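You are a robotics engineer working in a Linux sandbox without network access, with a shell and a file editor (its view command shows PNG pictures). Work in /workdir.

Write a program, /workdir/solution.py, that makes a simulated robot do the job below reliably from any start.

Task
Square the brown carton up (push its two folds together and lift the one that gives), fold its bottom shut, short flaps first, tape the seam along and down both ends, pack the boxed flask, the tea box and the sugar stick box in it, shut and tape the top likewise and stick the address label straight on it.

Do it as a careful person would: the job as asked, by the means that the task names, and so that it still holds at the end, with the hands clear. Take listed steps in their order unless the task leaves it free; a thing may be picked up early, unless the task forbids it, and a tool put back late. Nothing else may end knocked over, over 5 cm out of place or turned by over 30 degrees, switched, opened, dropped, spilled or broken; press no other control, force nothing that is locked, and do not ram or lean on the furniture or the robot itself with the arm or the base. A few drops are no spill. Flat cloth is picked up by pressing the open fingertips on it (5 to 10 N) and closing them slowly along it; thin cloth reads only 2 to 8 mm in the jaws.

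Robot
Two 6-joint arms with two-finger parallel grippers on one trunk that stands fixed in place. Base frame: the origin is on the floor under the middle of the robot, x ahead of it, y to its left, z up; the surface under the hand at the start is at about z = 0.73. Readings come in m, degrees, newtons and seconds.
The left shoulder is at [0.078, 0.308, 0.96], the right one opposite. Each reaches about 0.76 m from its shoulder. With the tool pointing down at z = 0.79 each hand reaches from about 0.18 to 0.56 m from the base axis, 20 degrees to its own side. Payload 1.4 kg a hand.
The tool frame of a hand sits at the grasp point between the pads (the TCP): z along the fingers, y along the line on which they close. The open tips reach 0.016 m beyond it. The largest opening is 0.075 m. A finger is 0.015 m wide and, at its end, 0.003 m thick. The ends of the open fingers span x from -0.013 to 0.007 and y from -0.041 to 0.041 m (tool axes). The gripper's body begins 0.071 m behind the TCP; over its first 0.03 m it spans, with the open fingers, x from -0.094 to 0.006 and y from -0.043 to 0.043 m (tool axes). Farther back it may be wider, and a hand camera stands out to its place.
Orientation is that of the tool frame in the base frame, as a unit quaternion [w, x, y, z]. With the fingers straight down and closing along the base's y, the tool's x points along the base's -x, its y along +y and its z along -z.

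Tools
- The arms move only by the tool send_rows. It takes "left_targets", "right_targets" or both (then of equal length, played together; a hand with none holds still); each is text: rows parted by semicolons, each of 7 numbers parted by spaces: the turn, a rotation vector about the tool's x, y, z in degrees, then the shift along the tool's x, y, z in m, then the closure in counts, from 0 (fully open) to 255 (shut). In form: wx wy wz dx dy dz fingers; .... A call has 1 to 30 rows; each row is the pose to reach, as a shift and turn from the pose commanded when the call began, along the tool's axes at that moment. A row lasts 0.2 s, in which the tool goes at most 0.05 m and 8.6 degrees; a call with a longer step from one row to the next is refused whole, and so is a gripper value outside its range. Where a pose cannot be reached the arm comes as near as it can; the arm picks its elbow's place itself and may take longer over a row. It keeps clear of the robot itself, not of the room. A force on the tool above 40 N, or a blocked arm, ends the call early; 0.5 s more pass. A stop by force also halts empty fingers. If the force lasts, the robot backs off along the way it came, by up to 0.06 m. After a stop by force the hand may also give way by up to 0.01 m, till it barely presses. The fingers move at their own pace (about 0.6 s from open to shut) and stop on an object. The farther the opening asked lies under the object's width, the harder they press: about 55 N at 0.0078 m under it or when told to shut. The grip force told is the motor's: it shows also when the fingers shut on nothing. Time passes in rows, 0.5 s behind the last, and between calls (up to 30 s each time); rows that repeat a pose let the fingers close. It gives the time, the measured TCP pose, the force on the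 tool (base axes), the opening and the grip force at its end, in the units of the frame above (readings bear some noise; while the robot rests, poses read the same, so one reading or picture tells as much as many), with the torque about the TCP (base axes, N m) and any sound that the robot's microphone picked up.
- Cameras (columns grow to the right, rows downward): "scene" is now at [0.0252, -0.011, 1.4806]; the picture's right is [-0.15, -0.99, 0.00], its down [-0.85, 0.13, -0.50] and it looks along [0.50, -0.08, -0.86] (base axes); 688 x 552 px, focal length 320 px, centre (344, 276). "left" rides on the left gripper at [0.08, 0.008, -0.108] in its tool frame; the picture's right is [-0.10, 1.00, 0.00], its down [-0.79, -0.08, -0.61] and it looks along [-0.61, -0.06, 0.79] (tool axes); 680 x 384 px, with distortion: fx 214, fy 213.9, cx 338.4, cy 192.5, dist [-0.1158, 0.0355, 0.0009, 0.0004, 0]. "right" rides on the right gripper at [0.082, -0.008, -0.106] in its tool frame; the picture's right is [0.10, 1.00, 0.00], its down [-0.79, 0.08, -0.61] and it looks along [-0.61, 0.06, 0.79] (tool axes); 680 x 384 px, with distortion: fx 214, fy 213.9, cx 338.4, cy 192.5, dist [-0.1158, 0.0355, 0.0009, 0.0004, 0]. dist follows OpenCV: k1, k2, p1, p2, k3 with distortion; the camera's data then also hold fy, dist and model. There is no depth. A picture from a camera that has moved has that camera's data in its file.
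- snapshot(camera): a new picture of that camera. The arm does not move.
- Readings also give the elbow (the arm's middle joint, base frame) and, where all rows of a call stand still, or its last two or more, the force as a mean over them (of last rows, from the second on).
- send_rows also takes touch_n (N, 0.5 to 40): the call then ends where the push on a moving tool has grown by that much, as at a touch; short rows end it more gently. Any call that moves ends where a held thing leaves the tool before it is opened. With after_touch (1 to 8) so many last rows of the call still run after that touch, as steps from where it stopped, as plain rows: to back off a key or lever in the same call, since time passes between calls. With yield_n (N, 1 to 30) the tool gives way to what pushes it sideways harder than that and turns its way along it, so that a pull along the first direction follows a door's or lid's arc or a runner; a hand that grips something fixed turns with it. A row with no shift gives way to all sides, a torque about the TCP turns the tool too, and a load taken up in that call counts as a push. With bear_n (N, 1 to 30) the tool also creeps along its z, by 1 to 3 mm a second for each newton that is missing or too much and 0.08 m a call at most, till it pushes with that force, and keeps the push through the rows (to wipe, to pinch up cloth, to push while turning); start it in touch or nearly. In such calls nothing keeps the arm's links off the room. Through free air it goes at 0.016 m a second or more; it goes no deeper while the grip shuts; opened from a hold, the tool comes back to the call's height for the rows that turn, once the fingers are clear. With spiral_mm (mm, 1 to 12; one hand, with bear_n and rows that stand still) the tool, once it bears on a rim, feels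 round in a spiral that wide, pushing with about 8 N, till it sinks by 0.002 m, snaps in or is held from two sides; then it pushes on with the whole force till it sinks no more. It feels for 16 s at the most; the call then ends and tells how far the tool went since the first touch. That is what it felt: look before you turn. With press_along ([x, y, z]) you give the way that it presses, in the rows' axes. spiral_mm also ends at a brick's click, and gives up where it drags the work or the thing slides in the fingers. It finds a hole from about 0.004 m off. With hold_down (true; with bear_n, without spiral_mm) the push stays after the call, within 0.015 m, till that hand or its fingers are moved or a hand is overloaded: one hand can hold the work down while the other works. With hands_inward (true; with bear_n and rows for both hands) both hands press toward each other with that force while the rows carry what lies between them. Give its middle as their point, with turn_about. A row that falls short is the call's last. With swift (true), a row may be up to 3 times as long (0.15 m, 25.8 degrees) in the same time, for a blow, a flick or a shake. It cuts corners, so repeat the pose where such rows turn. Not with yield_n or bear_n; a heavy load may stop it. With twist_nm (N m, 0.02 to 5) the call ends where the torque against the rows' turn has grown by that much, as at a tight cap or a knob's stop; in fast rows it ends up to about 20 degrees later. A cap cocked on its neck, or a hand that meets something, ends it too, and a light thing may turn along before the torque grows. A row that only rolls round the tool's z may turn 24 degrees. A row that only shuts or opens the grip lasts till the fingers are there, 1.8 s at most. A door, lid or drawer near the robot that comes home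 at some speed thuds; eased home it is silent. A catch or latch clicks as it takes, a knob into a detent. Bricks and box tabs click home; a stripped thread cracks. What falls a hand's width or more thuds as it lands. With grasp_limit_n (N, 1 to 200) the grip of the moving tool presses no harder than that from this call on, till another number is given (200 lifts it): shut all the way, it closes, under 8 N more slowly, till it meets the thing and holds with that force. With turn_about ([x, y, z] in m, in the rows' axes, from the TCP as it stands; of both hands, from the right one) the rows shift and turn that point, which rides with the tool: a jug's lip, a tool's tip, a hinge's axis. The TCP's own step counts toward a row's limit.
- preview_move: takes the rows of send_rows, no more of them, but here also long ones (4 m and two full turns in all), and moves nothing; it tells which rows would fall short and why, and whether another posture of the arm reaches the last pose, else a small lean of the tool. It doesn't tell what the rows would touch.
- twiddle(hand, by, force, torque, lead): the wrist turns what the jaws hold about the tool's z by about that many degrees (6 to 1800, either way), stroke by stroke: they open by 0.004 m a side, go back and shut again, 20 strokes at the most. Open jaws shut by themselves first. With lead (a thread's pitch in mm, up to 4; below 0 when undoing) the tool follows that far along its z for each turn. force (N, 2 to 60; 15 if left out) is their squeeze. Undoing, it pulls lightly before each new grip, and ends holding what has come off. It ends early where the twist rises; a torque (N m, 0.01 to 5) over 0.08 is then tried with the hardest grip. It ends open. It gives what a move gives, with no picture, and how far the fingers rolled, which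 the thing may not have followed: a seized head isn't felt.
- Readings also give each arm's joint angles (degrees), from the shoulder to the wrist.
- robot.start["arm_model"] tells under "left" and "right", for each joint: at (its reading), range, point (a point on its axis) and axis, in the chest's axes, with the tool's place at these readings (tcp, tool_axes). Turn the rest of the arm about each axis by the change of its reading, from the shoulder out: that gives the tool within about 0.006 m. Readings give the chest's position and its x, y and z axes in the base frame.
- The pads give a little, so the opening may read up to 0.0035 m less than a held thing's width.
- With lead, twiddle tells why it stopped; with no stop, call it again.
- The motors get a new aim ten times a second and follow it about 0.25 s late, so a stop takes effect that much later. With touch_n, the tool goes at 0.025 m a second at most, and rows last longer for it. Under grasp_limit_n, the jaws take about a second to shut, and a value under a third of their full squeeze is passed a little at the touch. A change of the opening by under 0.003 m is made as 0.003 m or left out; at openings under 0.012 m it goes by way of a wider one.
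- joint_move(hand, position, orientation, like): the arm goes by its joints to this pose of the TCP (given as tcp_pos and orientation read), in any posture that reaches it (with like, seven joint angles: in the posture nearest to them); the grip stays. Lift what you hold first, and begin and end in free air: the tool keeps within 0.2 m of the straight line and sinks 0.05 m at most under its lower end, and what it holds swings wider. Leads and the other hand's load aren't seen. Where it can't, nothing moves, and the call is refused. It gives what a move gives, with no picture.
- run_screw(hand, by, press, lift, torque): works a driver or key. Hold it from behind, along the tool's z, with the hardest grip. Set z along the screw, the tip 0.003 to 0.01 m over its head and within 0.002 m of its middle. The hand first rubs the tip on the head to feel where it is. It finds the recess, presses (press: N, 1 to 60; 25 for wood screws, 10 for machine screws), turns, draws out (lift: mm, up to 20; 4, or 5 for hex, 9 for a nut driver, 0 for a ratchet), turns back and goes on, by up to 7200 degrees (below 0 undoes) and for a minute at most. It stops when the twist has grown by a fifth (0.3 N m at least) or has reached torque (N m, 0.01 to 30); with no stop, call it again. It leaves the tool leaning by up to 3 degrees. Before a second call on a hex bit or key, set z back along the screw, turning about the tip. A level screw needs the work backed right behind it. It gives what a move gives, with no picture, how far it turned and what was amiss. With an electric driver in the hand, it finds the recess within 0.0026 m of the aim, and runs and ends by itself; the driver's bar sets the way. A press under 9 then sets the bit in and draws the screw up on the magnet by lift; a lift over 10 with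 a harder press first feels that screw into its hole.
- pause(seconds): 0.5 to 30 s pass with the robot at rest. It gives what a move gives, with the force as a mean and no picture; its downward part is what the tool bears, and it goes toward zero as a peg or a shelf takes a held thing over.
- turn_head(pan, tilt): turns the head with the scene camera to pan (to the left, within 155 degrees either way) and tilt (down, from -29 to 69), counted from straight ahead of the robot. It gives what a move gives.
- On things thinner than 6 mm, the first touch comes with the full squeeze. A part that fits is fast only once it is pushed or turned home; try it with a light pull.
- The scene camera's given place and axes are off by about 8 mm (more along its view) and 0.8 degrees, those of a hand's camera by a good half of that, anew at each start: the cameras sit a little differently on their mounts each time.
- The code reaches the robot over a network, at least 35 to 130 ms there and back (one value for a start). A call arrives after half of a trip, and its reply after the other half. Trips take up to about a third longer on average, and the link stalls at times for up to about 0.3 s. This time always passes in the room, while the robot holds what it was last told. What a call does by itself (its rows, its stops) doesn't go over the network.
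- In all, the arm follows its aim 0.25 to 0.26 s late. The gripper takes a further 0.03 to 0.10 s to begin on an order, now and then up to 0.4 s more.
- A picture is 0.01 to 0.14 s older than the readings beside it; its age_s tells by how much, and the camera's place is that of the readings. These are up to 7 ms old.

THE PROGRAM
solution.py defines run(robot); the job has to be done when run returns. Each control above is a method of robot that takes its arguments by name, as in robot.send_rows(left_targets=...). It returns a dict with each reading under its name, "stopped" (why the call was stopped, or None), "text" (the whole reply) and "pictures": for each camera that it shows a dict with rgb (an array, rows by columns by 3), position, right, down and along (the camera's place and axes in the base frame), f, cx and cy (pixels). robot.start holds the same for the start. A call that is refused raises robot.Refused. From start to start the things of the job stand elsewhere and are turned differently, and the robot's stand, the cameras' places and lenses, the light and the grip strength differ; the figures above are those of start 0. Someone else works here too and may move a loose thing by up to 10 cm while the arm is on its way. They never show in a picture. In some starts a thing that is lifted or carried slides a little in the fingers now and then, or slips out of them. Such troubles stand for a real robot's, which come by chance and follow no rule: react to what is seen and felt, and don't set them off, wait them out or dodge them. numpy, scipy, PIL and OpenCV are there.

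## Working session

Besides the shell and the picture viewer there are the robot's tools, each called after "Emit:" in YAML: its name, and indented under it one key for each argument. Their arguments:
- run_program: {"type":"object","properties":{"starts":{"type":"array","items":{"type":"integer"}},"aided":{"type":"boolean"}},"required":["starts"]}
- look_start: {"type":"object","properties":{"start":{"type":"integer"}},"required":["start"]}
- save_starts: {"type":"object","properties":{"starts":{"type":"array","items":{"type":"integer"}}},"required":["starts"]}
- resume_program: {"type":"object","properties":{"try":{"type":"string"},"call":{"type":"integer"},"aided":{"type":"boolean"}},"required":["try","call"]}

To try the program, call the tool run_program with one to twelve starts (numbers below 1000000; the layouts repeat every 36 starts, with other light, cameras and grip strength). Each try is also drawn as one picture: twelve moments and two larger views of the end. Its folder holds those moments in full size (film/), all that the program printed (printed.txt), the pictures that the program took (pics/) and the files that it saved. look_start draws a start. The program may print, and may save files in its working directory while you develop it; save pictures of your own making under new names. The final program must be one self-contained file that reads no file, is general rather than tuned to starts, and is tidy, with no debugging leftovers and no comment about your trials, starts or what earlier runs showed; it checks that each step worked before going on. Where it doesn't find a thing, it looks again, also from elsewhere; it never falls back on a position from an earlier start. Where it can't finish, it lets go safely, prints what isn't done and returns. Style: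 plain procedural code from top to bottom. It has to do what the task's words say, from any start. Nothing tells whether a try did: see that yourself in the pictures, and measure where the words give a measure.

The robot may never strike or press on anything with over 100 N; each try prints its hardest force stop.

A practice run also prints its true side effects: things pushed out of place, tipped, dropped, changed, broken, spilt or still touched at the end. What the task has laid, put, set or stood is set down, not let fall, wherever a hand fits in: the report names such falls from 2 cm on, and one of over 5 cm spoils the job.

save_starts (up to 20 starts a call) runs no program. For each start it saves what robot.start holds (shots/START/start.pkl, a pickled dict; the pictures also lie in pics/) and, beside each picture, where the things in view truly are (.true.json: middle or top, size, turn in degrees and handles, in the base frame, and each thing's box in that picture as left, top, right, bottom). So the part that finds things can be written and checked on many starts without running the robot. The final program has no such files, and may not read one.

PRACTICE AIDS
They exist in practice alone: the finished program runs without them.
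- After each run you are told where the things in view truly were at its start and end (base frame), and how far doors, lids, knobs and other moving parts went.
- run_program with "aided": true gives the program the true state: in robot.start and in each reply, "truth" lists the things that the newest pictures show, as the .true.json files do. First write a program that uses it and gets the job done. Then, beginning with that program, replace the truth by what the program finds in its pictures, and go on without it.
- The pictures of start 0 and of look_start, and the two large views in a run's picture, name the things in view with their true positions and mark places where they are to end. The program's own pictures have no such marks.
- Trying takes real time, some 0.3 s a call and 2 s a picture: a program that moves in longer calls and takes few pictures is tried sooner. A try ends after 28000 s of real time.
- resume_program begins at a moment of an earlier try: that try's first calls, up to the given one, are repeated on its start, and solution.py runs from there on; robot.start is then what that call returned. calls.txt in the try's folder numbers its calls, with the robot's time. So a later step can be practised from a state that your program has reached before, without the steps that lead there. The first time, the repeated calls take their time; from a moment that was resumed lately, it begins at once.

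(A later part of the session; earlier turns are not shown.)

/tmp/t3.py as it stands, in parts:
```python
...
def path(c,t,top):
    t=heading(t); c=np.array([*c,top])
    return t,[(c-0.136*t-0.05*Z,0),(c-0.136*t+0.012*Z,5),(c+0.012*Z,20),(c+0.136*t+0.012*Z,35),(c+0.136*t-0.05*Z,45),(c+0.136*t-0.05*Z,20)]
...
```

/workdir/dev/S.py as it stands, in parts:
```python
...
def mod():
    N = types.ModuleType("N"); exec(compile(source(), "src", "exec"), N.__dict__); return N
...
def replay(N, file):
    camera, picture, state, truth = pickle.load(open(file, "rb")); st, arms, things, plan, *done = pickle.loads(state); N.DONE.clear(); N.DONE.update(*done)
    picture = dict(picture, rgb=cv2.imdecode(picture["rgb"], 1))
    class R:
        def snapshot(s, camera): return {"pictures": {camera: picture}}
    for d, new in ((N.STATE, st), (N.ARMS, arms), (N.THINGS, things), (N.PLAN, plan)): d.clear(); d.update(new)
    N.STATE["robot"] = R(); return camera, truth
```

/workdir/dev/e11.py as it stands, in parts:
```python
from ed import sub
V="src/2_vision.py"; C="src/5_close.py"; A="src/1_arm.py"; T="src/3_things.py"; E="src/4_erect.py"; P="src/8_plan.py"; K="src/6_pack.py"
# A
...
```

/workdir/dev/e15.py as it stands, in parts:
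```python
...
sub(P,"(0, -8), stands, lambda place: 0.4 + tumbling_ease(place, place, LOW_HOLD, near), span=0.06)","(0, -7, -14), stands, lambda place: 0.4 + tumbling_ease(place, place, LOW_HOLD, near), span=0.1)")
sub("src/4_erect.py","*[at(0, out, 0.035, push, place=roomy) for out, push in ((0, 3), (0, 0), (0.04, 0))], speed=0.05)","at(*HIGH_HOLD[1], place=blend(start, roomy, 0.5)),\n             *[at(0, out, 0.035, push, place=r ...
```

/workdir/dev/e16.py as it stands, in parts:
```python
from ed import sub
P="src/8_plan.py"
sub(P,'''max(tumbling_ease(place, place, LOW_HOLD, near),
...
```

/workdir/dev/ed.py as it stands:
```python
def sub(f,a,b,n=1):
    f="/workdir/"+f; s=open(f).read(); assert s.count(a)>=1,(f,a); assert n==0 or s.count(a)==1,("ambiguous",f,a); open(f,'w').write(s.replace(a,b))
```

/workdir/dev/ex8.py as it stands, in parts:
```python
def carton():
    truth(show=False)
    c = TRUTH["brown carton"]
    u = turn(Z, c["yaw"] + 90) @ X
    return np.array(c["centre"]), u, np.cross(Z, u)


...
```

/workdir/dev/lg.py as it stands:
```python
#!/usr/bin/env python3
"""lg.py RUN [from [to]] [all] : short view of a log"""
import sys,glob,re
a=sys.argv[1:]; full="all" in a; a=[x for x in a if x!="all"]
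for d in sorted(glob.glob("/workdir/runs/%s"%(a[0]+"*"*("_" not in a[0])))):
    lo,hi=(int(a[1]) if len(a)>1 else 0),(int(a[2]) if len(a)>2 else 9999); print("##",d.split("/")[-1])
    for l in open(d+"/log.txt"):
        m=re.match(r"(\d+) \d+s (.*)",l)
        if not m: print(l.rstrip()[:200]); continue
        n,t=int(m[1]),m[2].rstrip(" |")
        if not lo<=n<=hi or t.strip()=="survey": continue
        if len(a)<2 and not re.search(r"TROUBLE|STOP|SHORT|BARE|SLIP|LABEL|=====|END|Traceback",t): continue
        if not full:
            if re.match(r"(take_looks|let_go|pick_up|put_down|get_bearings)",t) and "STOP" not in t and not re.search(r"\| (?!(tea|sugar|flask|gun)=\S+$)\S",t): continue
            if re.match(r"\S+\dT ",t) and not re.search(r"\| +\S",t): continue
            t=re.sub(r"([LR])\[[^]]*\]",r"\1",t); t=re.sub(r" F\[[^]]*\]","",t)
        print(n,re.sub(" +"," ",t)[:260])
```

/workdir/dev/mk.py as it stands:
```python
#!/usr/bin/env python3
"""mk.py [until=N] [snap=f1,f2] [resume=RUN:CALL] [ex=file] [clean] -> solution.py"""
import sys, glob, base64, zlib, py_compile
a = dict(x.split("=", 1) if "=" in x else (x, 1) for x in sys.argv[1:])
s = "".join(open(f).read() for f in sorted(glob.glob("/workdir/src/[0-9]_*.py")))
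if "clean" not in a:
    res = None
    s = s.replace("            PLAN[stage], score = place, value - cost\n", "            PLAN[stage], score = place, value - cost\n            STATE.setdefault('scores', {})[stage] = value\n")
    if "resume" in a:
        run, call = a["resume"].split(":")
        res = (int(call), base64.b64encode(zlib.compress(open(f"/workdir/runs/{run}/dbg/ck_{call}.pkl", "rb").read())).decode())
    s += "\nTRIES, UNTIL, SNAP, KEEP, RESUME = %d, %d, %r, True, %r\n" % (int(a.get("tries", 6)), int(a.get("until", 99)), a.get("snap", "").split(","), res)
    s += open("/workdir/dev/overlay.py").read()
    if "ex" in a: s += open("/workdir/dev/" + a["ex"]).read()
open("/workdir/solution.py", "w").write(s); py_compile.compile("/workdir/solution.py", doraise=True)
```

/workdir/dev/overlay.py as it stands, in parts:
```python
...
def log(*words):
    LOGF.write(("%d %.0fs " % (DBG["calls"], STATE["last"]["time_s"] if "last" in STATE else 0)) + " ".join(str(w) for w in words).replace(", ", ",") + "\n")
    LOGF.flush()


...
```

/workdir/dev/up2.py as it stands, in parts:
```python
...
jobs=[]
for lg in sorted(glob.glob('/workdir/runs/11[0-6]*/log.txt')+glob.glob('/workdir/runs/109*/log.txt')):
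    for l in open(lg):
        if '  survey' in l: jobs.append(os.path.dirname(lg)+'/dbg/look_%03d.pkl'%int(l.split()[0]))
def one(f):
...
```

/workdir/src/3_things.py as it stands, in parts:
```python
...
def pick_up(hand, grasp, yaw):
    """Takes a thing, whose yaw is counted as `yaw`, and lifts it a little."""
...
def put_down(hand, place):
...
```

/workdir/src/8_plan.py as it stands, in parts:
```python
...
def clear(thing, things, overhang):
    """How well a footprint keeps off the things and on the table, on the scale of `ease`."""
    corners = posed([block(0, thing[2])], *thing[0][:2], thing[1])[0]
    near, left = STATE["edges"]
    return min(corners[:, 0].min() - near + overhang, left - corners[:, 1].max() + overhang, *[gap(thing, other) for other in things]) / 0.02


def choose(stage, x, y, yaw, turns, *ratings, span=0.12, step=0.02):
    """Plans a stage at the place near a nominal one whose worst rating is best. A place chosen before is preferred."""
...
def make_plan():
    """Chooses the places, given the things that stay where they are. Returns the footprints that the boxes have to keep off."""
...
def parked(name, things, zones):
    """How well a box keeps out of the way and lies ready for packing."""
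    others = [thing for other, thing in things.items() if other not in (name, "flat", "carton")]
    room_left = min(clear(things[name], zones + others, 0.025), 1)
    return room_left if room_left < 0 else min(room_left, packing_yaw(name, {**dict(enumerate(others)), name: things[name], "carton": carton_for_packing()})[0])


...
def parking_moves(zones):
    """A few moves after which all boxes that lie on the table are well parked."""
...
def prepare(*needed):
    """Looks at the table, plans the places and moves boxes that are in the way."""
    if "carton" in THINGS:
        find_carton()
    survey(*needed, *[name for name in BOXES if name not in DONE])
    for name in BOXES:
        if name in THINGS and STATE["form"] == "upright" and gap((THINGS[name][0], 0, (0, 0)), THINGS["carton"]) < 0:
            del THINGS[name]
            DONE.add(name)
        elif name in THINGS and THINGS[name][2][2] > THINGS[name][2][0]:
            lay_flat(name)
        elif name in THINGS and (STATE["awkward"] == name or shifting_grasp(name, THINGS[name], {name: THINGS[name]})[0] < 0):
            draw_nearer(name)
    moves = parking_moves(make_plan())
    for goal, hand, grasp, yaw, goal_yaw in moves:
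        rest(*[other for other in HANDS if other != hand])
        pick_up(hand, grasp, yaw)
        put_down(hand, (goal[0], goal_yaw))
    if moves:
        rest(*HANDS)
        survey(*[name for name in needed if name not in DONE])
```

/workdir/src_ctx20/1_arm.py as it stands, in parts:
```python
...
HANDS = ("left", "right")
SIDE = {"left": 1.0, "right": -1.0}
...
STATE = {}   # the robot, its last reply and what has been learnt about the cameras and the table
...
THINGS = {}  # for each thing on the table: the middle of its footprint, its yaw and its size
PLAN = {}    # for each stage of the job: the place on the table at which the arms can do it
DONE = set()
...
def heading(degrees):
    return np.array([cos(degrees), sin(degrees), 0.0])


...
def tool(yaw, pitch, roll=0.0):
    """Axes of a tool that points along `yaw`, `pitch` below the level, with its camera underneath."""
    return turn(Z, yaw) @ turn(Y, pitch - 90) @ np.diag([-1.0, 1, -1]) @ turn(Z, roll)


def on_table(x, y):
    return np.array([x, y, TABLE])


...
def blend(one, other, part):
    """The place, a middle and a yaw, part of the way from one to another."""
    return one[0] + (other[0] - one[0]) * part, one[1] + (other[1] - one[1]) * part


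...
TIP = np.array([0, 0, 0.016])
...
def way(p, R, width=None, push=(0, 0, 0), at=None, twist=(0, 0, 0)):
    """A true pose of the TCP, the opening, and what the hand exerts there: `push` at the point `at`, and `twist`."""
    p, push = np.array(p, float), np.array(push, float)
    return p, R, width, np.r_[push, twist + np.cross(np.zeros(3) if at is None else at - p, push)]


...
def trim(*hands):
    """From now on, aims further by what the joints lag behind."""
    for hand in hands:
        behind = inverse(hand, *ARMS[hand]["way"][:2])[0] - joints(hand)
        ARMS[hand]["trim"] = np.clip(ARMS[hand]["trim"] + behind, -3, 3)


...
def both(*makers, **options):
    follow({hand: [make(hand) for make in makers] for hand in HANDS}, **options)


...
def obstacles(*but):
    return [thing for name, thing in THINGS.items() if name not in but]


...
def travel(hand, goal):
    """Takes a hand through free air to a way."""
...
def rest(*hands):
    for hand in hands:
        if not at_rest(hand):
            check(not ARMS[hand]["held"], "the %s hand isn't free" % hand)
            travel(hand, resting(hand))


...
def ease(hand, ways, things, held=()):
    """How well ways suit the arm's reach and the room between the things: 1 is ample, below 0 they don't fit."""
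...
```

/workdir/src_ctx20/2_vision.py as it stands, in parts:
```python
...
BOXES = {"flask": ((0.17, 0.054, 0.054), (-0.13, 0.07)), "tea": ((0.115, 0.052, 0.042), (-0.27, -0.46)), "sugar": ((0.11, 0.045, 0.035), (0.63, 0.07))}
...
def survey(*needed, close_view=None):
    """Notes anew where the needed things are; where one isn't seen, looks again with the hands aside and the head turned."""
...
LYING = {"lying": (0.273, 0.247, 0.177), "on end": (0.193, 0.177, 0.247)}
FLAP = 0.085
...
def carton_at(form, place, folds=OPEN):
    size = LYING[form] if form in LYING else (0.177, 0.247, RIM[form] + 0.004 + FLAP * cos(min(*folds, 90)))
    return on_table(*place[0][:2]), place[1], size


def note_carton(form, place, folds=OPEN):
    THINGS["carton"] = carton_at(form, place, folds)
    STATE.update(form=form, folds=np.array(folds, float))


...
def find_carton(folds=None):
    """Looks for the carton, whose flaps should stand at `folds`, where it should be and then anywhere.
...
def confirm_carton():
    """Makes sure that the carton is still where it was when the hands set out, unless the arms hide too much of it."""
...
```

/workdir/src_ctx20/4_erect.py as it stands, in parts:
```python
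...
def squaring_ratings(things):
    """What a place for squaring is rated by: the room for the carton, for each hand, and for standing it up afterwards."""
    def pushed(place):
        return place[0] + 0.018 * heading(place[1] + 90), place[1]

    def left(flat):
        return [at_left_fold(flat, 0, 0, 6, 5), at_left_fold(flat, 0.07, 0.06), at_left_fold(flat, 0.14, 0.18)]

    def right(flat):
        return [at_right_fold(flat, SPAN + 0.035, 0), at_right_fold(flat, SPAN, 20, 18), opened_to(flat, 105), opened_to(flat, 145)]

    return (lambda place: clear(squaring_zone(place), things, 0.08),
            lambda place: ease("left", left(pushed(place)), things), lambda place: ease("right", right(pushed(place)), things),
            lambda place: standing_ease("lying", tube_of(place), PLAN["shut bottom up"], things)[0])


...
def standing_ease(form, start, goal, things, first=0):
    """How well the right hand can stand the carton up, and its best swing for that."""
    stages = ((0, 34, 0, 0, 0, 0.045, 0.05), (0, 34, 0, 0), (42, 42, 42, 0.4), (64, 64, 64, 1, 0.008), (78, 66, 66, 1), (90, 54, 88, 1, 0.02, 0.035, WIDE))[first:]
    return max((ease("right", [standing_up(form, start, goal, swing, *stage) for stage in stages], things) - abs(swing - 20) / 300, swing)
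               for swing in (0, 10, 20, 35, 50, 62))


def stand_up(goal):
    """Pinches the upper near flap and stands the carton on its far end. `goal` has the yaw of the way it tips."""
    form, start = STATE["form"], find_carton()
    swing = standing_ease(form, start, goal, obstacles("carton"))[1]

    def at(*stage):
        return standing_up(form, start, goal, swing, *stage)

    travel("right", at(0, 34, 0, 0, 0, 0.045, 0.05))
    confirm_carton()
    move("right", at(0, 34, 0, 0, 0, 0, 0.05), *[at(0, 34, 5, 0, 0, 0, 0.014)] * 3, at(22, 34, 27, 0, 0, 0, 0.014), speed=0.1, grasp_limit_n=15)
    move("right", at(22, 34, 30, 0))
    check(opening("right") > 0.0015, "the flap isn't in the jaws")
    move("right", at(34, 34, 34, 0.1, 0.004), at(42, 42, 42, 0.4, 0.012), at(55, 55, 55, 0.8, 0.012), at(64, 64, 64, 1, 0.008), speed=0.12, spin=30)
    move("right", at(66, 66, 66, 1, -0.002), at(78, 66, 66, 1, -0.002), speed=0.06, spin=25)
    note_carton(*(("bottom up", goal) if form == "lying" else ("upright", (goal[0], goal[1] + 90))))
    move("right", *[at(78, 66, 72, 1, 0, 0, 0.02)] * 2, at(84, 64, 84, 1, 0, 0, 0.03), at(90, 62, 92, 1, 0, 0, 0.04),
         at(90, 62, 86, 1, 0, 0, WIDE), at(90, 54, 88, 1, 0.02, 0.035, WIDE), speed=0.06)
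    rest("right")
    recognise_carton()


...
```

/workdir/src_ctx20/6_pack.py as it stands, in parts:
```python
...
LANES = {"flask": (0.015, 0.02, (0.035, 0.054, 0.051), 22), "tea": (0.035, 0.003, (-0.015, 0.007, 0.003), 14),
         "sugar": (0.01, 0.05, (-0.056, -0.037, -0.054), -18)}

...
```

```bash
cd /workdir/dev && export OMP_NUM_THREADS=1 OPENBLAS_NUM_THREADS=1 && cat > /tmp/e3.py <<'EOF'
import sys; sys.path.insert(0,'/workdir/dev')
from ed import sub
sub("src/8_plan.py", """    moves = parking_moves(make_plan())
    for goal, hand, grasp, yaw, goal_yaw in moves:
        rest(*[other for other in HANDS if other != hand])
        pick_up(hand, grasp, yaw)
        put_down(hand, (goal[0], goal_yaw))
    if moves:
        rest(*HANDS)
        survey(*[name for name in needed if name not in DONE])
""", """    zones, boxes = make_plan(), [name for name in BOXES if name in THINGS]
    for _ in range(3):
        moves = parking_moves(zones)
        if not moves:
            return
        for goal, hand, grasp, yaw, goal_yaw in moves:
            rest(*[other for other in HANDS if other != hand])
            pick_up(hand, grasp, yaw)
            put_down(hand, (goal[0], goal_yaw))
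        rest(*HANDS)
        survey(*[name for name in needed if name not in BOXES], *boxes)
        if min(parked(name, THINGS, zones) for name in boxes) > -0.3:
            return
""")
sub("src/4_erect.py", '''def stand_up(goal):
    """Pinches the upper near flap and stands the carton on its far end. `goal` has the yaw of the way it tips."""
    form, start = STATE["form"], find_carton()
''', '''def clasping(hand, place, out, rise=0.0, push=0.0):
    """Shut fingertips low on a side wall of the lying carton."""
    (depth, width, _), side = LYING[STATE["form"]], SIDE[hand]
    R, outward = tool(place[1] - 68 * side, 45, -90 * side), side * heading(place[1] + 90)
    tip = on_table(*place[0][:2]) + (FLAP + 0.052 - depth / 2) * heading(place[1]) + (width / 2 + 0.004 + out) * outward + (0.02 + rise) * Z
    return way(tip - R @ TIP, R, 0.0, -push * outward, tip)


def shift_lying(start, goal):
    """Slides the lying carton between both hands to where the right hand can stand it up, and returns how it then lies."""
    form, things = STATE["form"], obstacles("carton")

    def at(part, *stage):
        return lambda hand: clasping(hand, blend(start, roomy, part), *stage)

    PLAN.pop("lying", None)
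    roomy = choose("lying", *start[0][:2], start[1], (0, -10, 10), lambda place: 0.3 + clear(carton_at(form, place), things, 0.08),
                   lambda place: 0.3 + min(ease(hand, [clasping(hand, place, 0), clasping(hand, place, 0.05, 0.04)], things) for hand in HANDS),
                   lambda place: standing_ease(form, place, goal, things)[0])
    for hand in HANDS:
        travel(hand, at(0, 0.06, 0.05)(hand))
    confirm_carton()
    both(at(0, 0.025), speed=0.08)
    trim(*HANDS)
    both(*[at(part, 0, 0, 3) for part in (0, 0.5, 1)], at(1, 0), at(1, 0.06, 0.05), speed=0.05, spin=20)
    note_carton(form, roomy)
    rest(*HANDS)
    return find_carton()


def stand_up(goal):
    """Pinches the upper near flap and stands the carton on its far end. `goal` has the yaw of the way it tips."""
    form, start = STATE["form"], find_carton()
    if standing_ease(form, start, goal, obstacles("carton"))[0] < -0.35:
        start = shift_lying(start, goal)
''')
EOF
python3 /tmp/e3.py; python3 unused.py; sed -n '/^def carton_at/,/^def calibrate_scene/p' ../src/2_vision.py | head -130; cat > /tmp/r4.py <<'EOF'
import sys,glob,re; sys.path.insert(0,'/workdir/dev')
from S import *
N=mod()
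for r in sorted(glob.glob("/workdir/runs/12[02]_*")+glob.glob("/workdir/runs/11[56]_*")):
    out=[]
    for m in re.finditer(r"^(\d+) \d+s   carton stand_up:\d+ (lying|on end) \S+ \[(-?\d+),(-?\d+)\] (-?\d+)", open(r+"/log.txt").read(), re.M):
        replay(N,r+"/dbg/look_%03d.pkl"%int(m[1])); f=m[2]
        goal=N.PLAN["shut bottom up"] if f=="lying" else (N.PLAN["pack"][0],N.PLAN["pack"][1]-90)
        out.append(round(float(N.standing_ease(f,(N.on_table(int(m[3])/1e3,int(m[4])/1e3),int(m[5])),goal,N.obstacles("carton"))[0]),1))
    if out and min(out)<0.15: print(r[-12:],out)
EOF
python3 /tmp/r4.py
```

```text
unused function run
undefined set()
def carton_at(form, place, folds=OPEN):
    size = LYING[form] if form in LYING else (0.177, 0.247, RIM[form] + 0.004 + FLAP * cos(min(*folds, 90)))
    return on_table(*place[0][:2]), place[1], size


def note_carton(form, place, folds=OPEN):
    THINGS["carton"] = carton_at(form, place, folds)
    STATE.update(form=form, folds=np.array(folds, float))


def on_rim(form, place):
    return on_table(*place[0][:2]) + RIM.get(form, 0) * Z, place[1]


def drawings(view):
    """The colours of the leaflet's drawings of cartons; NaN elsewhere."""
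    leaflet = outline(view, posed([LEAFLET], *THINGS["leaflet"][0][:2], THINGS["leaflet"][1]))
    return np.where(cv2.dilate(leaflet * (tinted(view, BROWN) > 0), np.ones((5, 5)))[..., None] > 0, view["colour"], np.nan)


def match_carton(view, form, folds, wide):
    """How well the carton is seen in this form, near where it was or anywhere, and its place, shear and folds."""
    evidence, shears = np.where(np.isnan(STATE["drawings"][..., 0]), tinted(view, BROWN), np.nan), (0, -35, -65) if form == "lying" else (0,)
    guesses = [(*THINGS["carton"][0][:2], THINGS["carton"][1], 0, *folds)] if "carton" in THINGS else []
    if wide:
        guesses += [(*(spot - 0.085 * sin(shear) * heading(yaw + 90)[:2]), yaw, shear, *folds) for shear in shears
                    for yaw in ((-25, 0, 25) if form in LYING else range(-60, 91, 30))
                    for spot in blobs(view, evidence, TABLE + 0.1, 1)]
    if not guesses:
        return 0, form, None
    spread = (0.02, 0.02, 12, 2 if "bottom taped" in DONE else 15 if form == "lying" else 5, 4, 4, 4, 4)
    x, match = locate(view, lambda x: posed(carton_parts(form, x[3], x[4:]), *x[:3]), evidence, guesses, spread)
    x[2] = wrap(x[2], 180) if form in LYING else wrap(x[2] - 30, 180) + 30
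    return match, form, x


def accept_carton(match, form, x):
    check(match > 0.65, "the carton isn't seen")
    note_carton(form, (x[:2], x[2]), x[4:])
    STATE["shear"] = x[3]
    return on_rim(form, THINGS["carton"])


def find_carton(folds=None):
    """Looks for the carton, whose flaps should stand at `folds`, where it should be and then anywhere.
    Returns the middle of its rim (of its footprint while it lies) and its yaw."""
    folds = STATE["folds"] if folds is None else folds
    found = match_carton(look(), STATE["form"], folds, False)
    if found[0] < 0.72:
        found = match_carton(look(), STATE["form"], folds, True)
    return accept_carton(*found)


def confirm_carton():
    """Makes sure that the carton is still where it was when the hands set out, unless the arms hide too much of it."""
    name, view = "flat" if "flat" in THINGS else "carton", look()
    centre, yaw, size = before = THINGS[name]
    if view["hidden"][outline(view, posed([block(size[2] / 2 * Z, size)], *centre[:2], yaw)) > 0].mean() > 0.65:
        return
    if name == "flat":
        match, now, THINGS[name] = find(name, view), THINGS[name], before
    else:
        match, _, x = match_carton(view, STATE["form"], STATE["folds"], False)
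        now = x[:2], x[2]
    check(match > 0.55 and apart((centre[:2], yaw), (now[0][:2], now[1])) < 0.02, "the carton was moved")


def sprung_back():
    """The angles at which the upper flaps stand when they are let go."""
    return np.maximum(0.58 * (STATE["bent"] - 12.6), 0)


def plausible(view, match, form, x):
    """A match of the outline counts less if the top has the wrong shade: a face is bright, an open carton is dark inside."""
    if x is None:
        return 0
    corners = np.vstack(posed(carton_parts(form, x[3], x[4:]), *x[:3]))
    top = outline(view, [corners[corners[:, 2] > corners[:, 2].max() - 0.03]])
    bright = share(view["colour"][..., 2] > -0.3, top)
    expected = 1 if form in LYING else np.interp(x[4:].min(), (10, 45, 80), (0.15, 0.7, 1))
    return match - 0.5 * abs(bright - expected) + 0.02 * (form == STATE["form"])


def recognise_carton():
    """Finds out how the carton stands after it was tipped, or after something went wrong."""
    if STATE["bent"].any():
        forms = [(STATE["form"], sprung_back())] + [(STATE["form"], SHUT)] * (STATE["strips"] > 0)
    elif "bottom taped" in DONE:
        forms = [("upright", OPEN)] + [("bottom up", SHUT), ("on end", OPEN)] * (not DONE & set(BOXES))
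    else:
        forms = [("lying", OPEN)] + [("bottom up", OPEN)] * (STATE["form"] != "flat")
    view = look()
    found = max((match_carton(view, form, folds, True) for form, folds in forms), key=lambda found: plausible(view, *found))
    if STATE["form"] in ("flat", "lying") and find("flat", view) > max(found[0] - 0.05, 0.65):
        THINGS.pop("carton", None)
        STATE["form"] = "flat"
    else:
        accept_carton(*found)
        THINGS.pop("flat", None)
        STATE["sealed"] = STATE["bent"].any() and STATE["folds"].min() > 75


# ---------------------------------------------------------------- calibration

LOOKS = {"left": [((0.30, 0.12, 0.90), (-25, 85, 0)), ((0.42, 0.10, 0.88), (-40, 60, 0)), ((0.40, 0.20, 0.90), (20, 75, 0)),
                  ((0.42, 0.05, 0.90), (-75, 35, 50)), ((0.42, 0.05, 0.90), (-60, 30, -60))],
         "right": [((0.30, -0.30, 0.90), (20, 85, 0)), ((0.42, -0.25, 0.88), (5, 55, 0)), ((0.40, -0.45, 0.90), (30, 70, 0)),
                   ((0.43, -0.28, 0.88), (55, 46, 0)), ((0.42, -0.22, 0.90), (20, 30, -90))]}


def calibrate_scene():
/115_start13 [-0.1, 1.0]
/115_start55 [-0.2, 1.0]
/116_start46 [-0.5, 1.0]
/120_start72 [-0.0, 1.0]
/122_start85 [-0.0, 1.0]
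/122_start91 [-1.6, -1.6, -1.6, -1.6, -1.6]
```

```bash
cd /workdir && python3 dev/mk.py tries=3 until=2 resume=122_start91:101 snap=shift_lying
```

```text
(no output)
```

Emit:
resume_program:
  try: "122_start91"
  call: 101
  aided: true

```text
start 91: the program ran to its end; ended at 275 s after 54 calls; force stops 0; side effects: none; picture: runs/123_start91/film.png
truly, at the start (base frame, m): brown carton middle [0.433, -0.255, 0.732], turned -88.0 degrees; boxed flask middle [0.329, 0.039, 0.757], turned -86.0 degrees; brown carton inside top [0.389, -0.257, 0.818], turned -88.0 degrees; tea box middle [0.446, 0.152, 0.751], turned 112.0 degrees; sugar stick box middle [0.445, -0.056, 0.747], turned 18.0 degrees; address label middle [0.581, -0.009, 0.805], turned -71.0 degrees; brown carton front bottom flap middle [0.34, -0.259, 0.732], turned to 0.0 degrees (shut 90.0, open 0.0); brown carton left bottom flap middle [0.342, -0.224, 0.739], turned to 0.0 degrees (shut 90.0, open 0.0); brown carton back bottom flap middle [0.346, -0.429, 0.742], turned to 0.0 degrees (shut 90.0, open 0.0); brown carton left wall middle [0.432, -0.22, 0.739], turned to 2.0 degrees (shut 90.0, open 0.0); brown carton back wall middle [0.44, -0.425, 0.742], turned to 178.0 degrees (shut 90.0, open 0.0); brown carton front top flap middle [0.527, -0.252, 0.732], turned to 0.0 degrees (shut 90.0, open 0.0); brown carton left top flap middle [0.522, -0.217, 0.739], turned to 0.0 degrees (shut 90.0, open 0.0); brown carton back top flap middle [0.534, -0.422, 0.742], turned to 0.0 degrees (shut 90.0, open 0.0)
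truly, at the end (base frame, m): brown carton middle [0.308, -0.158, 0.866], turned -84.0 degrees; boxed flask middle [0.321, 0.189, 0.757], turned -50.0 degrees; brown carton inside top [0.394, -0.15, 0.911], turned -84.0 degrees; tea box middle [0.437, 0.236, 0.751], turned 164.0 degrees; sugar stick box middle [0.564, 0.157, 0.747], turned -58.0 degrees; address label middle [0.581, -0.009, 0.805], turned -71.0 degrees; brown carton right bottom flap middle [0.405, -0.293, 0.956], turned to -0.7 degrees (shut 90.0, open 0.0); brown carton right wall middle [0.406, -0.293, 0.866], turned to 75.2 degrees (shut 90.0, open 0.0); brown carton right top flap middle [0.406, -0.293, 0.777], turned to 0.2 degrees (shut 90.0, open 0.0); brown carton front bottom flap middle [0.308, -0.158, 0.96], turned to 0.0 degrees (shut 90.0, open 0.0); red tape gun middle [0.524, -0.676, 0.759], turned 1.0 degrees
truly, parts that move: brown carton front bottom flap turns from 90 (shut) to 0 (open) degrees: 0 at the start, 0 to 0 on the way, 0 at the end; brown carton left bottom flap turns from 90 (shut) to 0 (open) degrees: 0 at the start, 0 to 0.3 on the way, 0.3 at the end; brown carton back bottom flap turns from 90 (shut) to 0 (open) degrees: 0 at the start, -8 to 11.7 on the way, 1.5 at the end; brown carton left wall turns from 90 (shut) to 0 (open) degrees: 2 at the start, 2 to 135 on the way, 75.2 at the end; brown carton back wall turns from 90 (shut) to 0 (open) degrees: 178 at the start, 45 to 178 on the way, 104.8 at the end; brown carton front top flap turns from 90 (shut) to 0 (open) degrees: 0 at the start, 0 to 4.7 on the way, 2.1 at the end; brown carton left top flap turns from 90 (shut) to 0 (open) degrees: 0 at the start, 0 to 0.2 on the way, 0.2 at the end; brown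 carton back top flap turns from 90 (shut) to 0 (open) degrees: 0 at the start, 0 to 0 on the way, 0 at the end
```

```bash
cd /workdir && python3 dev/lg.py 123_start91 130 175 all | cut -c1-230
```

```text
## 123_start91
130 prepare:2391T |L[198,561,1016] e[-2,1,-4] r1 F[-1,-1,-2] o75.0
131  survey [tea 0.74 [437,238] -16 err [0,2] 0]
132  carton stand_up:1502 lying 0.88 [351,-239] 10 sh-5
133 shift_lying:1490T |L[313,-47,817] e[2,-3,5] r1 F[-1,2,2] o0.3
135 shift_lying:1490T |R[382,-435,812] e[0,-1,1] r1 F[0,0,0] o0.0
138 shift_lying:1492 |L[317,-79,763] e[0,0,2] r0 F[-1,3,1] o0.3 |R[377,-403,762] e[1,-3,1] r1 F[0,0,0] o0.0
140 shift_lying:1494 |L[353,35,812] e[2,-1,0] r1 F[2,-1,-2] o0.3 |R[420,-350,811] e[-3,4,0] r1 F[-2,2,0] o0.0 | C=[384,-154,732,-77,0] lw=70
142 shift_lying:1496T |L[201,560,1018] e[1,0,-2] r1 F[0,-2,-1] o74.9
144 shift_lying:1496T |R[200,-562,1021] e[0,-2,1] r0 F[0,0,-1] o74.8
146  carton shift_lying:1497 lying 0.87 [384,-158] 13 sh-15
147 stand_up:1510T |R[229,-193,928] e[0,1,0] r1 F[0,-2,1] o49.8
149 stand_up:1512 |R[348,-167,992] e[-1,-1,-1] r0 F[-1,0,-3] o14.2 | C=[401,-154,780,-76,22]
150 stand_up:1513 |R[352,-165,999] e[1,0,3] r1 F[-1,-1,-2] o3.1 | C=[395,-153,780,-76,24] kb=-8 ft=4
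151 stand_up:1515 |R[334,-144,1047] e[2,1,2] r1 F[-2,-2,-3] o3.1 | C=[244,-165,849,-84,61] kb=-1 ft=1 lw=75
152 stand_up:1516 |R[396,-141,1021] e[4,0,10] r2 F[0,1,4] o3.2 | C=[274,-162,862,-84,77] kb=11 ft=4
153 stand_up:1518 |R[441,-136,1037] e[1,0,1] r0 F[3,3,1] o75.0 | kb=1
154 stand_up:1520T |R[201,-560,1023] e[1,0,3] r1 F[1,0,0] o75.0
155  carton recognise_carton:921 bottom up 0.86 [402,-171] 6 sh-14 err [8,-21] 0 lying:0.65 bottom up:0.86
155 END real 224s
```

```bash
cd /workdir; for r in 122_start94 122_start96 122_start100 122_start98; do echo $r; awk '/===== 6/,/===== 9/' runs/$r/log.txt | grep -E " pack:20[0-9][0-9] \|" | cut -d' ' -f1,3- | cut -c1-200 | awk '{a[NR]=$0} END{for(i=1;i<=NR;i++) if (i>NR-7 || a[i] ~ /pack:21(1[0-9])/) print a[i]}' ; grep -o "in=\[[^]]*\]" runs/$r/log.txt | awk 'NR>0' | tail -0; grep "carton pack:" runs/$r/log.txt | cut -d' ' -f5- | cut -c1-120; done
```

```text
122_start94
328 pack:2066 |L[440,-104,965] e[-1,1,-3] r0 F[8,-7,2] o44.4 | sugar=[441,-93,951,123,1]  
329 pack:2069 |L[420,-119,868] e[1,-1,6] r0 F[1,0,0] o44.4 | sugar=[420,-109,855,124,8]  
330 pack:2071 |L[402,-137,799] e[4,-4,15] r1 F[0,1,1] o44.4 | sugar=[401,-129,786,124,17]  
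331 pack:2074 |L[405,-139,796] e[6,-8,16] r3 F[1,0,1] o44.4 | tea=[417,-62,758,123,0] sugar=[405,-131,783,123,18]  
332 pack:2076 |L[406,-139,794] e[7,-8,24] r3 F[-1,1,5] o44.4 |  
333 pack:2080 |L[408,-126,812] e[-2,-1,-2] r1 F[-2,1,-2] o51.3 | tea=[414,-55,758,123,0] sugar=[401,-134,755,124,0]  
334 pack:2085 |L[441,-104,997] e[0,1,8] r1 F[0,0,1] o39.9 |  
carton pack:2059 upright 0.85 [401,-61] 34 sh1 err [0,1] 1  
carton pack:2059 upright 0.83 [405,-56] 33 sh1 err [0,1] -0  
carton pack:2059 upright 0.83 [408,-54] 33 sh1 err [0,1] 0  
122_start96
305 pack:2066 |L[457,-110,963] e[-1,0,-6] r1 F[3,-2,0] o44.5 | sugar=[449,-104,947,-56,1]  
306 pack:2069 |L[438,-126,871] e[2,-2,9] r1 F[-1,1,-1] o44.5 | sugar=[431,-120,856,-56,8]  
307 pack:2071 |L[421,-146,800] e[6,-7,16] r2 F[5,-5,-2] o44.5 | sugar=[414,-139,784,-55,17]  
308 pack:2074 |L[428,-144,796] e[11,-6,16] r3 F[3,1,1] o44.5 | flask=[485,-49,764,-56,0] in=[424,-62,738,124,0] tea=[432,-66,758,124,0] sugar=[421,-137,780,-55,17]  
309 pack:2076 |L[429,-144,793] e[12,-6,23] r3 F[-1,1,4] o44.5 |  
310 pack:2080 |L[429,-132,813] e[2,-1,-1] r0 F[1,-1,-1] o51.3 | tea=[427,-58,758,123,0] sugar=[415,-143,755,-56,0]  
311 pack:2085 |L[460,-109,993] e[2,1,4] r1 F[5,-6,1] o39.4 |  
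carton pack:2059 upright 0.84 [421,-61] 33 sh-0 err [1,3] 0  
carton pack:2059 upright 0.83 [423,-60] 34 sh1 err [2,3] 1  
carton pack:2059 upright 0.83 [424,-60] 34 sh0 err [2,3] 1  
122_start100
328 pack:2066 |L[471,-96,959] e[1,0,-9] r1 F[8,-7,1] o44.5 | sugar=[461,-85,946,129,1]  
329 pack:2069 |L[454,-111,873] e[4,1,12] r1 F[-5,5,-1] o44.3 | sugar=[444,-102,861,128,7]  
330 pack:2071 |L[433,-130,797] e[3,-2,13] r1 F[2,-1,0] o44.5 | sugar=[424,-121,785,128,17]  
331 pack:2074 |L[438,-129,794] e[6,-2,14] r1 F[0,0,0] o44.3 | tea=[437,-49,758,-52,0] sugar=[429,-120,782,129,17]  
332 pack:2076 |L[439,-131,789] e[8,-4,19] r2 F[-3,3,0] o44.3 | sugar=[431,-122,777,129,17]  
333 pack:2080 |L[442,-119,817] e[1,0,3] r0 F[-1,0,-1] o51.4 | sugar=[427,-126,755,130,0]  
334 pack:2085 |L[470,-93,998] e[0,2,9] r1 F[-6,7,-3] o39.4 |  
carton pack:2059 upright 0.85 [430,-50] 39 sh1 err [1,2] 1  
carton pack:2059 upright 0.84 [431,-49] 39 sh1 err [0,2] 1  
carton pack:2059 upright 0.83 [433,-49] 39 sh1 err [1,2] 1  
122_start98
328 pack:2066 |L[424,-76,966] e[0,1,-2] r1 F[2,-3,1] o44.3 | sugar=[416,-65,948,-59,3]  
329 pack:2069 |L[402,-90,866] e[1,0,4] r1 F[2,-1,-1] o44.3 | sugar=[396,-81,845,-57,10]  
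330 pack:2071 |L[382,-109,794] e[3,-5,10] r1 F[-2,3,2] o44.3 | sugar=[376,-100,774,-56,18]  
331 pack:2074 |L[388,-108,791] e[7,-5,11] r2 F[1,0,0] o44.3 | tea=[397,-21,758,-59,0] sugar=[382,-98,771,-56,19]  
332 pack:2076 |L[390,-112,785] e[9,-9,15] r3 F[0,-1,3] o44.3 | sugar=[385,-103,765,-56,19]  
333 pack:2080 |L[390,-97,811] e[-1,-1,-3] r1 F[0,0,-2] o51.3 | tea=[390,-12,758,-60,0] sugar=[384,-107,755,-55,0]  
334 pack:2085 |L[424,-76,988] e[1,1,-1] r0 F[-1,2,-1] o39.3 |  
carton pack:2059 upright 0.86 [390,-30] 31 sh0 err [-1,3] 0  
carton pack:2059 upright 0.85 [389,-27] 31 sh1 err [-2,3] 0  
carton pack:2059 upright 0.84 [392,-26] 32 sh1 err [-1,2] 1  
```

```bash
cd /workdir && python3 - <<'EOF'
import sys; sys.path.insert(0,'/workdir/dev')
from ed import sub
sub("src/6_pack.py", '"sugar": (0.01, 0.05,', '"sugar": (0.022, 0.05,')
EOF
grep -n "pop_open\|TROUBLE\|survey.*flat\|plan " runs/122_start85/log.txt | head -32 | cut -d' ' -f1,3- | cut -c1-250; echo; awk '/===== 6/,/===== 7/' runs/122_start89/log.txt | grep -v "find\|survey\|plan" | cut -d' ' -f1,3- | cut -c1-190 | head -40
```

```text
4:5   survey  [flask 0.75 [265,59] 96 err [-1,1] -0] [tea 0.80 [403,120] 27 err [0,1] -0] [sugar 0.77 [396,-5] 45 err [1,0] -1] [flat 0.88 [474,-309] -2] [gun 0.80 [442,-648] 12 err [0,3] 2] [feeder 0.66 [536,60] 0] [leaflet 0.76 [774,-301] -0] 
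23:31   plan gun back=[442,-648]11(0.8) gun=[420,-500]65(0.8) shut upright=[455,-170]5(0.8) tape upright=[480,-170]55(0.8) shut bottom up=[415,-150]5(0.8) tape bottom up=[460,-170]60(0.8) pack=[380,-80]35(0.8) lift=[500,-170]60(0.8) on end=[350,-150]
67:80   survey  [flat 0.89 [392,-275] -3] 
76:90   survey  [flat 0.90 [374,-208] 17] 
84:99 pop_open:1366T |L[300,13,805] e[1,-1,0] r0 F[-1,3,2] o0.0 |  
85:100 pop_open:1367T |R[438,-438,811] e[-1,0,1] r0 F[2,-2,0] o19.5 |  
86:102 SHORT pop_open:1369 left  row 2 (row 2: the arm would meet the robot's body; short by 0.009 m and 0.0 degrees)
87:102 pop_open:1369 |L[299,13,785] e[0,-2,26] r0 F[0,0,1] o0.0 |R[439,-439,782] e[0,-1,18] r0 F[0,-1,1] o19.5 |  
88:103 SHORT pop_open:1371 left  row 1 (row 1: the arm would meet the robot's body; short by 0.007 m and 0.0 degrees)
89:104 SHORT pop_open:1371 left  row 1 (row 1: the arm would meet the robot's body; short by 0.008 m and 1.0 degrees)
90:104 pop_open:1371 |L[299,13,785] e[1,-1,41] r0 F[0,0,0] o0.0 |R[439,-438,771] e[1,-1,21] r0 F[0,0,0] o19.5 |  
91:105 pop_open:1374 |L e[0,-1,41] r0 F[1,0,1] o0.0 |R[406,-368,760] e[-22,37,-11] r10 F[1,-1,0] o19.5 | C=[344,-82,732,-76,0]  
92:105 TROUBLE pop_open:1377 the fingers aren't at the folds
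100:113   plan lift=[500,-170]60(0.8) 0.5s
120:136   survey  [flat 0.90 [379,-229] 17] 
121:137 pop_open:1366T |L[309,-6,806] e[2,0,1] r0 F[1,0,2] o0.0 |  
122:138 pop_open:1367T |R[442,-460,812] e[0,0,2] r0 F[2,-1,-1] o19.1 |  
123:140 SHORT pop_open:1369 left  row 3 (row 3: the arm would meet the robot's body; short by 0.013 m and 0.0 degrees)
124:140 pop_open:1369 |L[306,-6,772] e[0,0,13] r0 F[0,0,1] o0.0 |R[443,-461,769] e[1,-1,4] r0 F[2,-1,0] o19.1 |  
125:141 SHORT pop_open:1371 left  row 1 (row 1: the arm would meet the robot's body; short by 0.008 m and 0.0 degrees)
126:142 SHORT pop_open:1371 left  row 1 (row 1: the arm would meet the robot's body; short by 0.007 m and 1.0 degrees)
127:142 pop_open:1371 |L[306,-6,772] e[0,0,28] r0 F[0,1,0] o0.0 |R[442,-460,761] e[0,0,11] r0 F[-2,2,0] o19.1 |  
128:143 pop_open:1374 |L e[0,0,28] r0 F[0,0,1] o0.0 |R[407,-385,762] e[-25,41,1] r11 F[-5,2,1] o19.1 | C=[352,-112,733,-76,0]  
129:143 TROUBLE pop_open:1377 the fingers aren't at the folds
137:151   plan lift=[500,-170]60(0.8) 0.6s
138:152 pop_open:1366T |L[310,33,805] e[2,1,1] r1 F[-2,0,-1] o0.0 |  
139:153 pop_open:1367T |R[422,-428,811] e[-1,0,2] r0 F[-4,2,1] o18.7 |  
140:155 pop_open:1369 |L[307,32,759] e[0,1,0] r0 F[1,1,2] o0.0 |R[424,-429,767] e[2,-1,3] r1 F[-2,1,1] o18.7 |  
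141:156 SHORT pop_open:1371 left  row 6 (row 6: the arm would meet the robot's body; short by 0.008 m and 2.0 degrees)
142:156 pop_open:1371 |L[307,32,747] e[0,0,3] r0 F[-1,3,7] o0.0 |R[422,-428,748] e[-1,0,-1] r0 F[-2,1,2] o18.7 |  
143:157 pop_open:1374 |L e[0,1,3] r0 F[-2,4,8] o0.0 |R[417,-396,749] e[3,-2,1] r1 F[4,-11,3] o17.9 | C=[349,-98,732,-76,0]  
144:158 pop_open:1379 |L[308,31,747] e[0,0,3] r1 F[-3,8,9] o0.0 |R[406,-372,882] e[-2,0,-8] r1 F[5,-10,1] o18.3 | C=[345,-95,764,-77,15] lw=11  

312 ===== 6 pack the flask real 636s
313   carton prepare:2340 upright 0.85 [389,-29] 31 sh0 err [0,5] 0  
315 pick_up:1057T |L[379,315,841] e[1,0,1] r0 F[0,1,0] o75.0 |  
317 pick_up:1066 |L[379,318,822] e[1,-2,2] r0 F[1,-1,0] o75.0 |  
318 pick_up:1068 |L[376,320,780] e[-2,1,0] r0 F[0,0,1] o75.0 |  
319 pick_up:1074 |L[376,321,778] e[-2,1,-2] r0 F[0,0,0] o53.1 |  
320 pick_up:1080 |L[375,321,850] e[-2,2,-5] r1 F[0,0,-3] o53.1 | flask=[379,301,830,83,0]  
322   carton pack:2059 upright 0.85 [389,-28] 31 sh0 err [0,6] -0  
323 pack:2064T |L[408,-59,1017] e[1,0,4] r1 F[0,0,-2] o53.1 | flask=[396,-37,996,-60,2]  
325 pack:2066 |L[408,-59,989] e[1,0,2] r0 F[3,-4,-1] o53.1 | flask=[396,-38,969,-60,1]  
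326 pack:2069 |L[418,-52,885] e[0,0,3] r0 F[2,-3,0] o53.1 | flask=[420,-40,851,-68,36]  
327 pack:2071 |L[442,-57,834] e[12,-12,30] r5 F[0,1,5] o53.1 | flask=[449,-42,805,-71,38] in=[404,-36,738,120,0]  
328 pack:2071 |L[429,-58,828] e[10,-7,24] r4 F[-2,1,5] o53.1 | flask=[435,-42,800,-70,35] in=[400,-34,738,123,0]  
329 pack:2071 |L[419,-66,829] e[10,-8,25] r4 F[-2,1,3] o53.1 | flask=[425,-49,800,-69,35] in=[395,-37,738,123,0]  
330 pack:2074 |L[430,-64,828] e[8,-15,28] r5 F[-4,3,5] o53.1 | flask=[434,-49,800,-70,34] in=[404,-37,738,122,0]  
331 pack:2076 |L[433,-67,826] e[10,-18,36] r6 F[-3,1,9] o53.1 | flask=[438,-52,800,-69,35] in=[408,-39,738,123,0]  
331 TROUBLE pack:2077 the flask doesn't get down into the carton
333 pack:2085 |L[401,-55,992] e[-5,3,-16] r3 F[-4,5,-5] o53.1 | flask=[393,-41,961,-60,27] C=[302,-86,782,128,90]  
334 put_down:1090T |L[377,318,857] e[-1,-1,2] r1 F[-3,1,-3] o53.1 | flask=[382,307,825,83,29]  
336 put_down:1094 |L[382,322,799] e[4,3,4] r1 F[0,0,0] o53.1 | flask=[388,306,774,83,12] in=[371,-30,738,127,0]  
337 put_down:1098 |L[379,321,777] e[1,2,1] r0 F[0,0,2] o53.1 | flask=[385,300,757,83,0]  
338 put_down:1102 |L[377,321,778] e[-1,2,-2] r1 F[0,0,0] o75.0 |  
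339 put_down:1103 |L[376,321,847] e[-1,2,-3] r1 F[0,0,-2] o75.0 |  
340 stand_back:2394T |L[199,559,1017] e[-1,-1,-3] r0 F[0,-2,-2] o75.0 |  
341   carton recognise_carton:921 upright 0.85 [370,-24] 37 sh-0 err [-1,6] 0  upright:0.85 bottom up:0.82 on end:0.74 
341 ===== 6 pack the flask real 700s
342   carton prepare:2340 upright 0.85 [370,-25] 38 sh0 err [-1,5] 1  
344 pick_up:1057T |L[384,317,842] e[0,1,2] r0 F[1,0,-1] o75.0 |  
346 pick_up:1066 |L[383,320,822] e[1,0,2] r1 F[-1,-1,1] o75.0 |  
347 pick_up:1068 |L[380,320,779] e[-3,0,-1] r1 F[0,0,1] o75.0 |  
348 pick_up:1074 |L[380,321,778] e[-2,0,-2] r1 F[0,0,0] o53.1 |  
349 pick_up:1080 |L[380,320,851] e[-2,0,-4] r1 F[-1,0,-4] o53.1 | flask=[384,301,831,83,0]  
351   carton pack:2059 upright 0.85 [371,-25] 37 sh1 err [0,5] 0  
352 pack:2064T |L[393,-54,1016] e[1,0,3] r1 F[-4,6,-6] o53.1 | flask=[380,-34,996,-53,1]  
354 pack:2066 |L[393,-53,990] e[1,0,2] r0 F[1,-1,0] o53.1 | flask=[380,-34,970,-53,1]  
355 pack:2069 |L[403,-46,885] e[1,0,3] r0 F[2,-3,-2] o53.1 | flask=[395,-27,864,-54,11]  
356 pack:2071 |L[413,-38,807] e[0,-1,3] r0 F[0,0,-1] o53.1 | flask=[411,-19,787,-54,22]  
357 pack:2074 |L[425,-29,803] e[-1,-1,3] r0 F[0,1,-2] o53.1 | flask=[422,-11,782,-55,22]  
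358 pack:2076 |L[422,-26,792] e[-4,2,2] r1 F[-1,1,3] o53.1 | flask=[419,-8,772,-55,22]  
359 pack:2080 |L[411,-33,828] e[-3,3,-6] r1 F[1,0,-2] o60.1 | flask=[426,-3,764,-54,0]  
```

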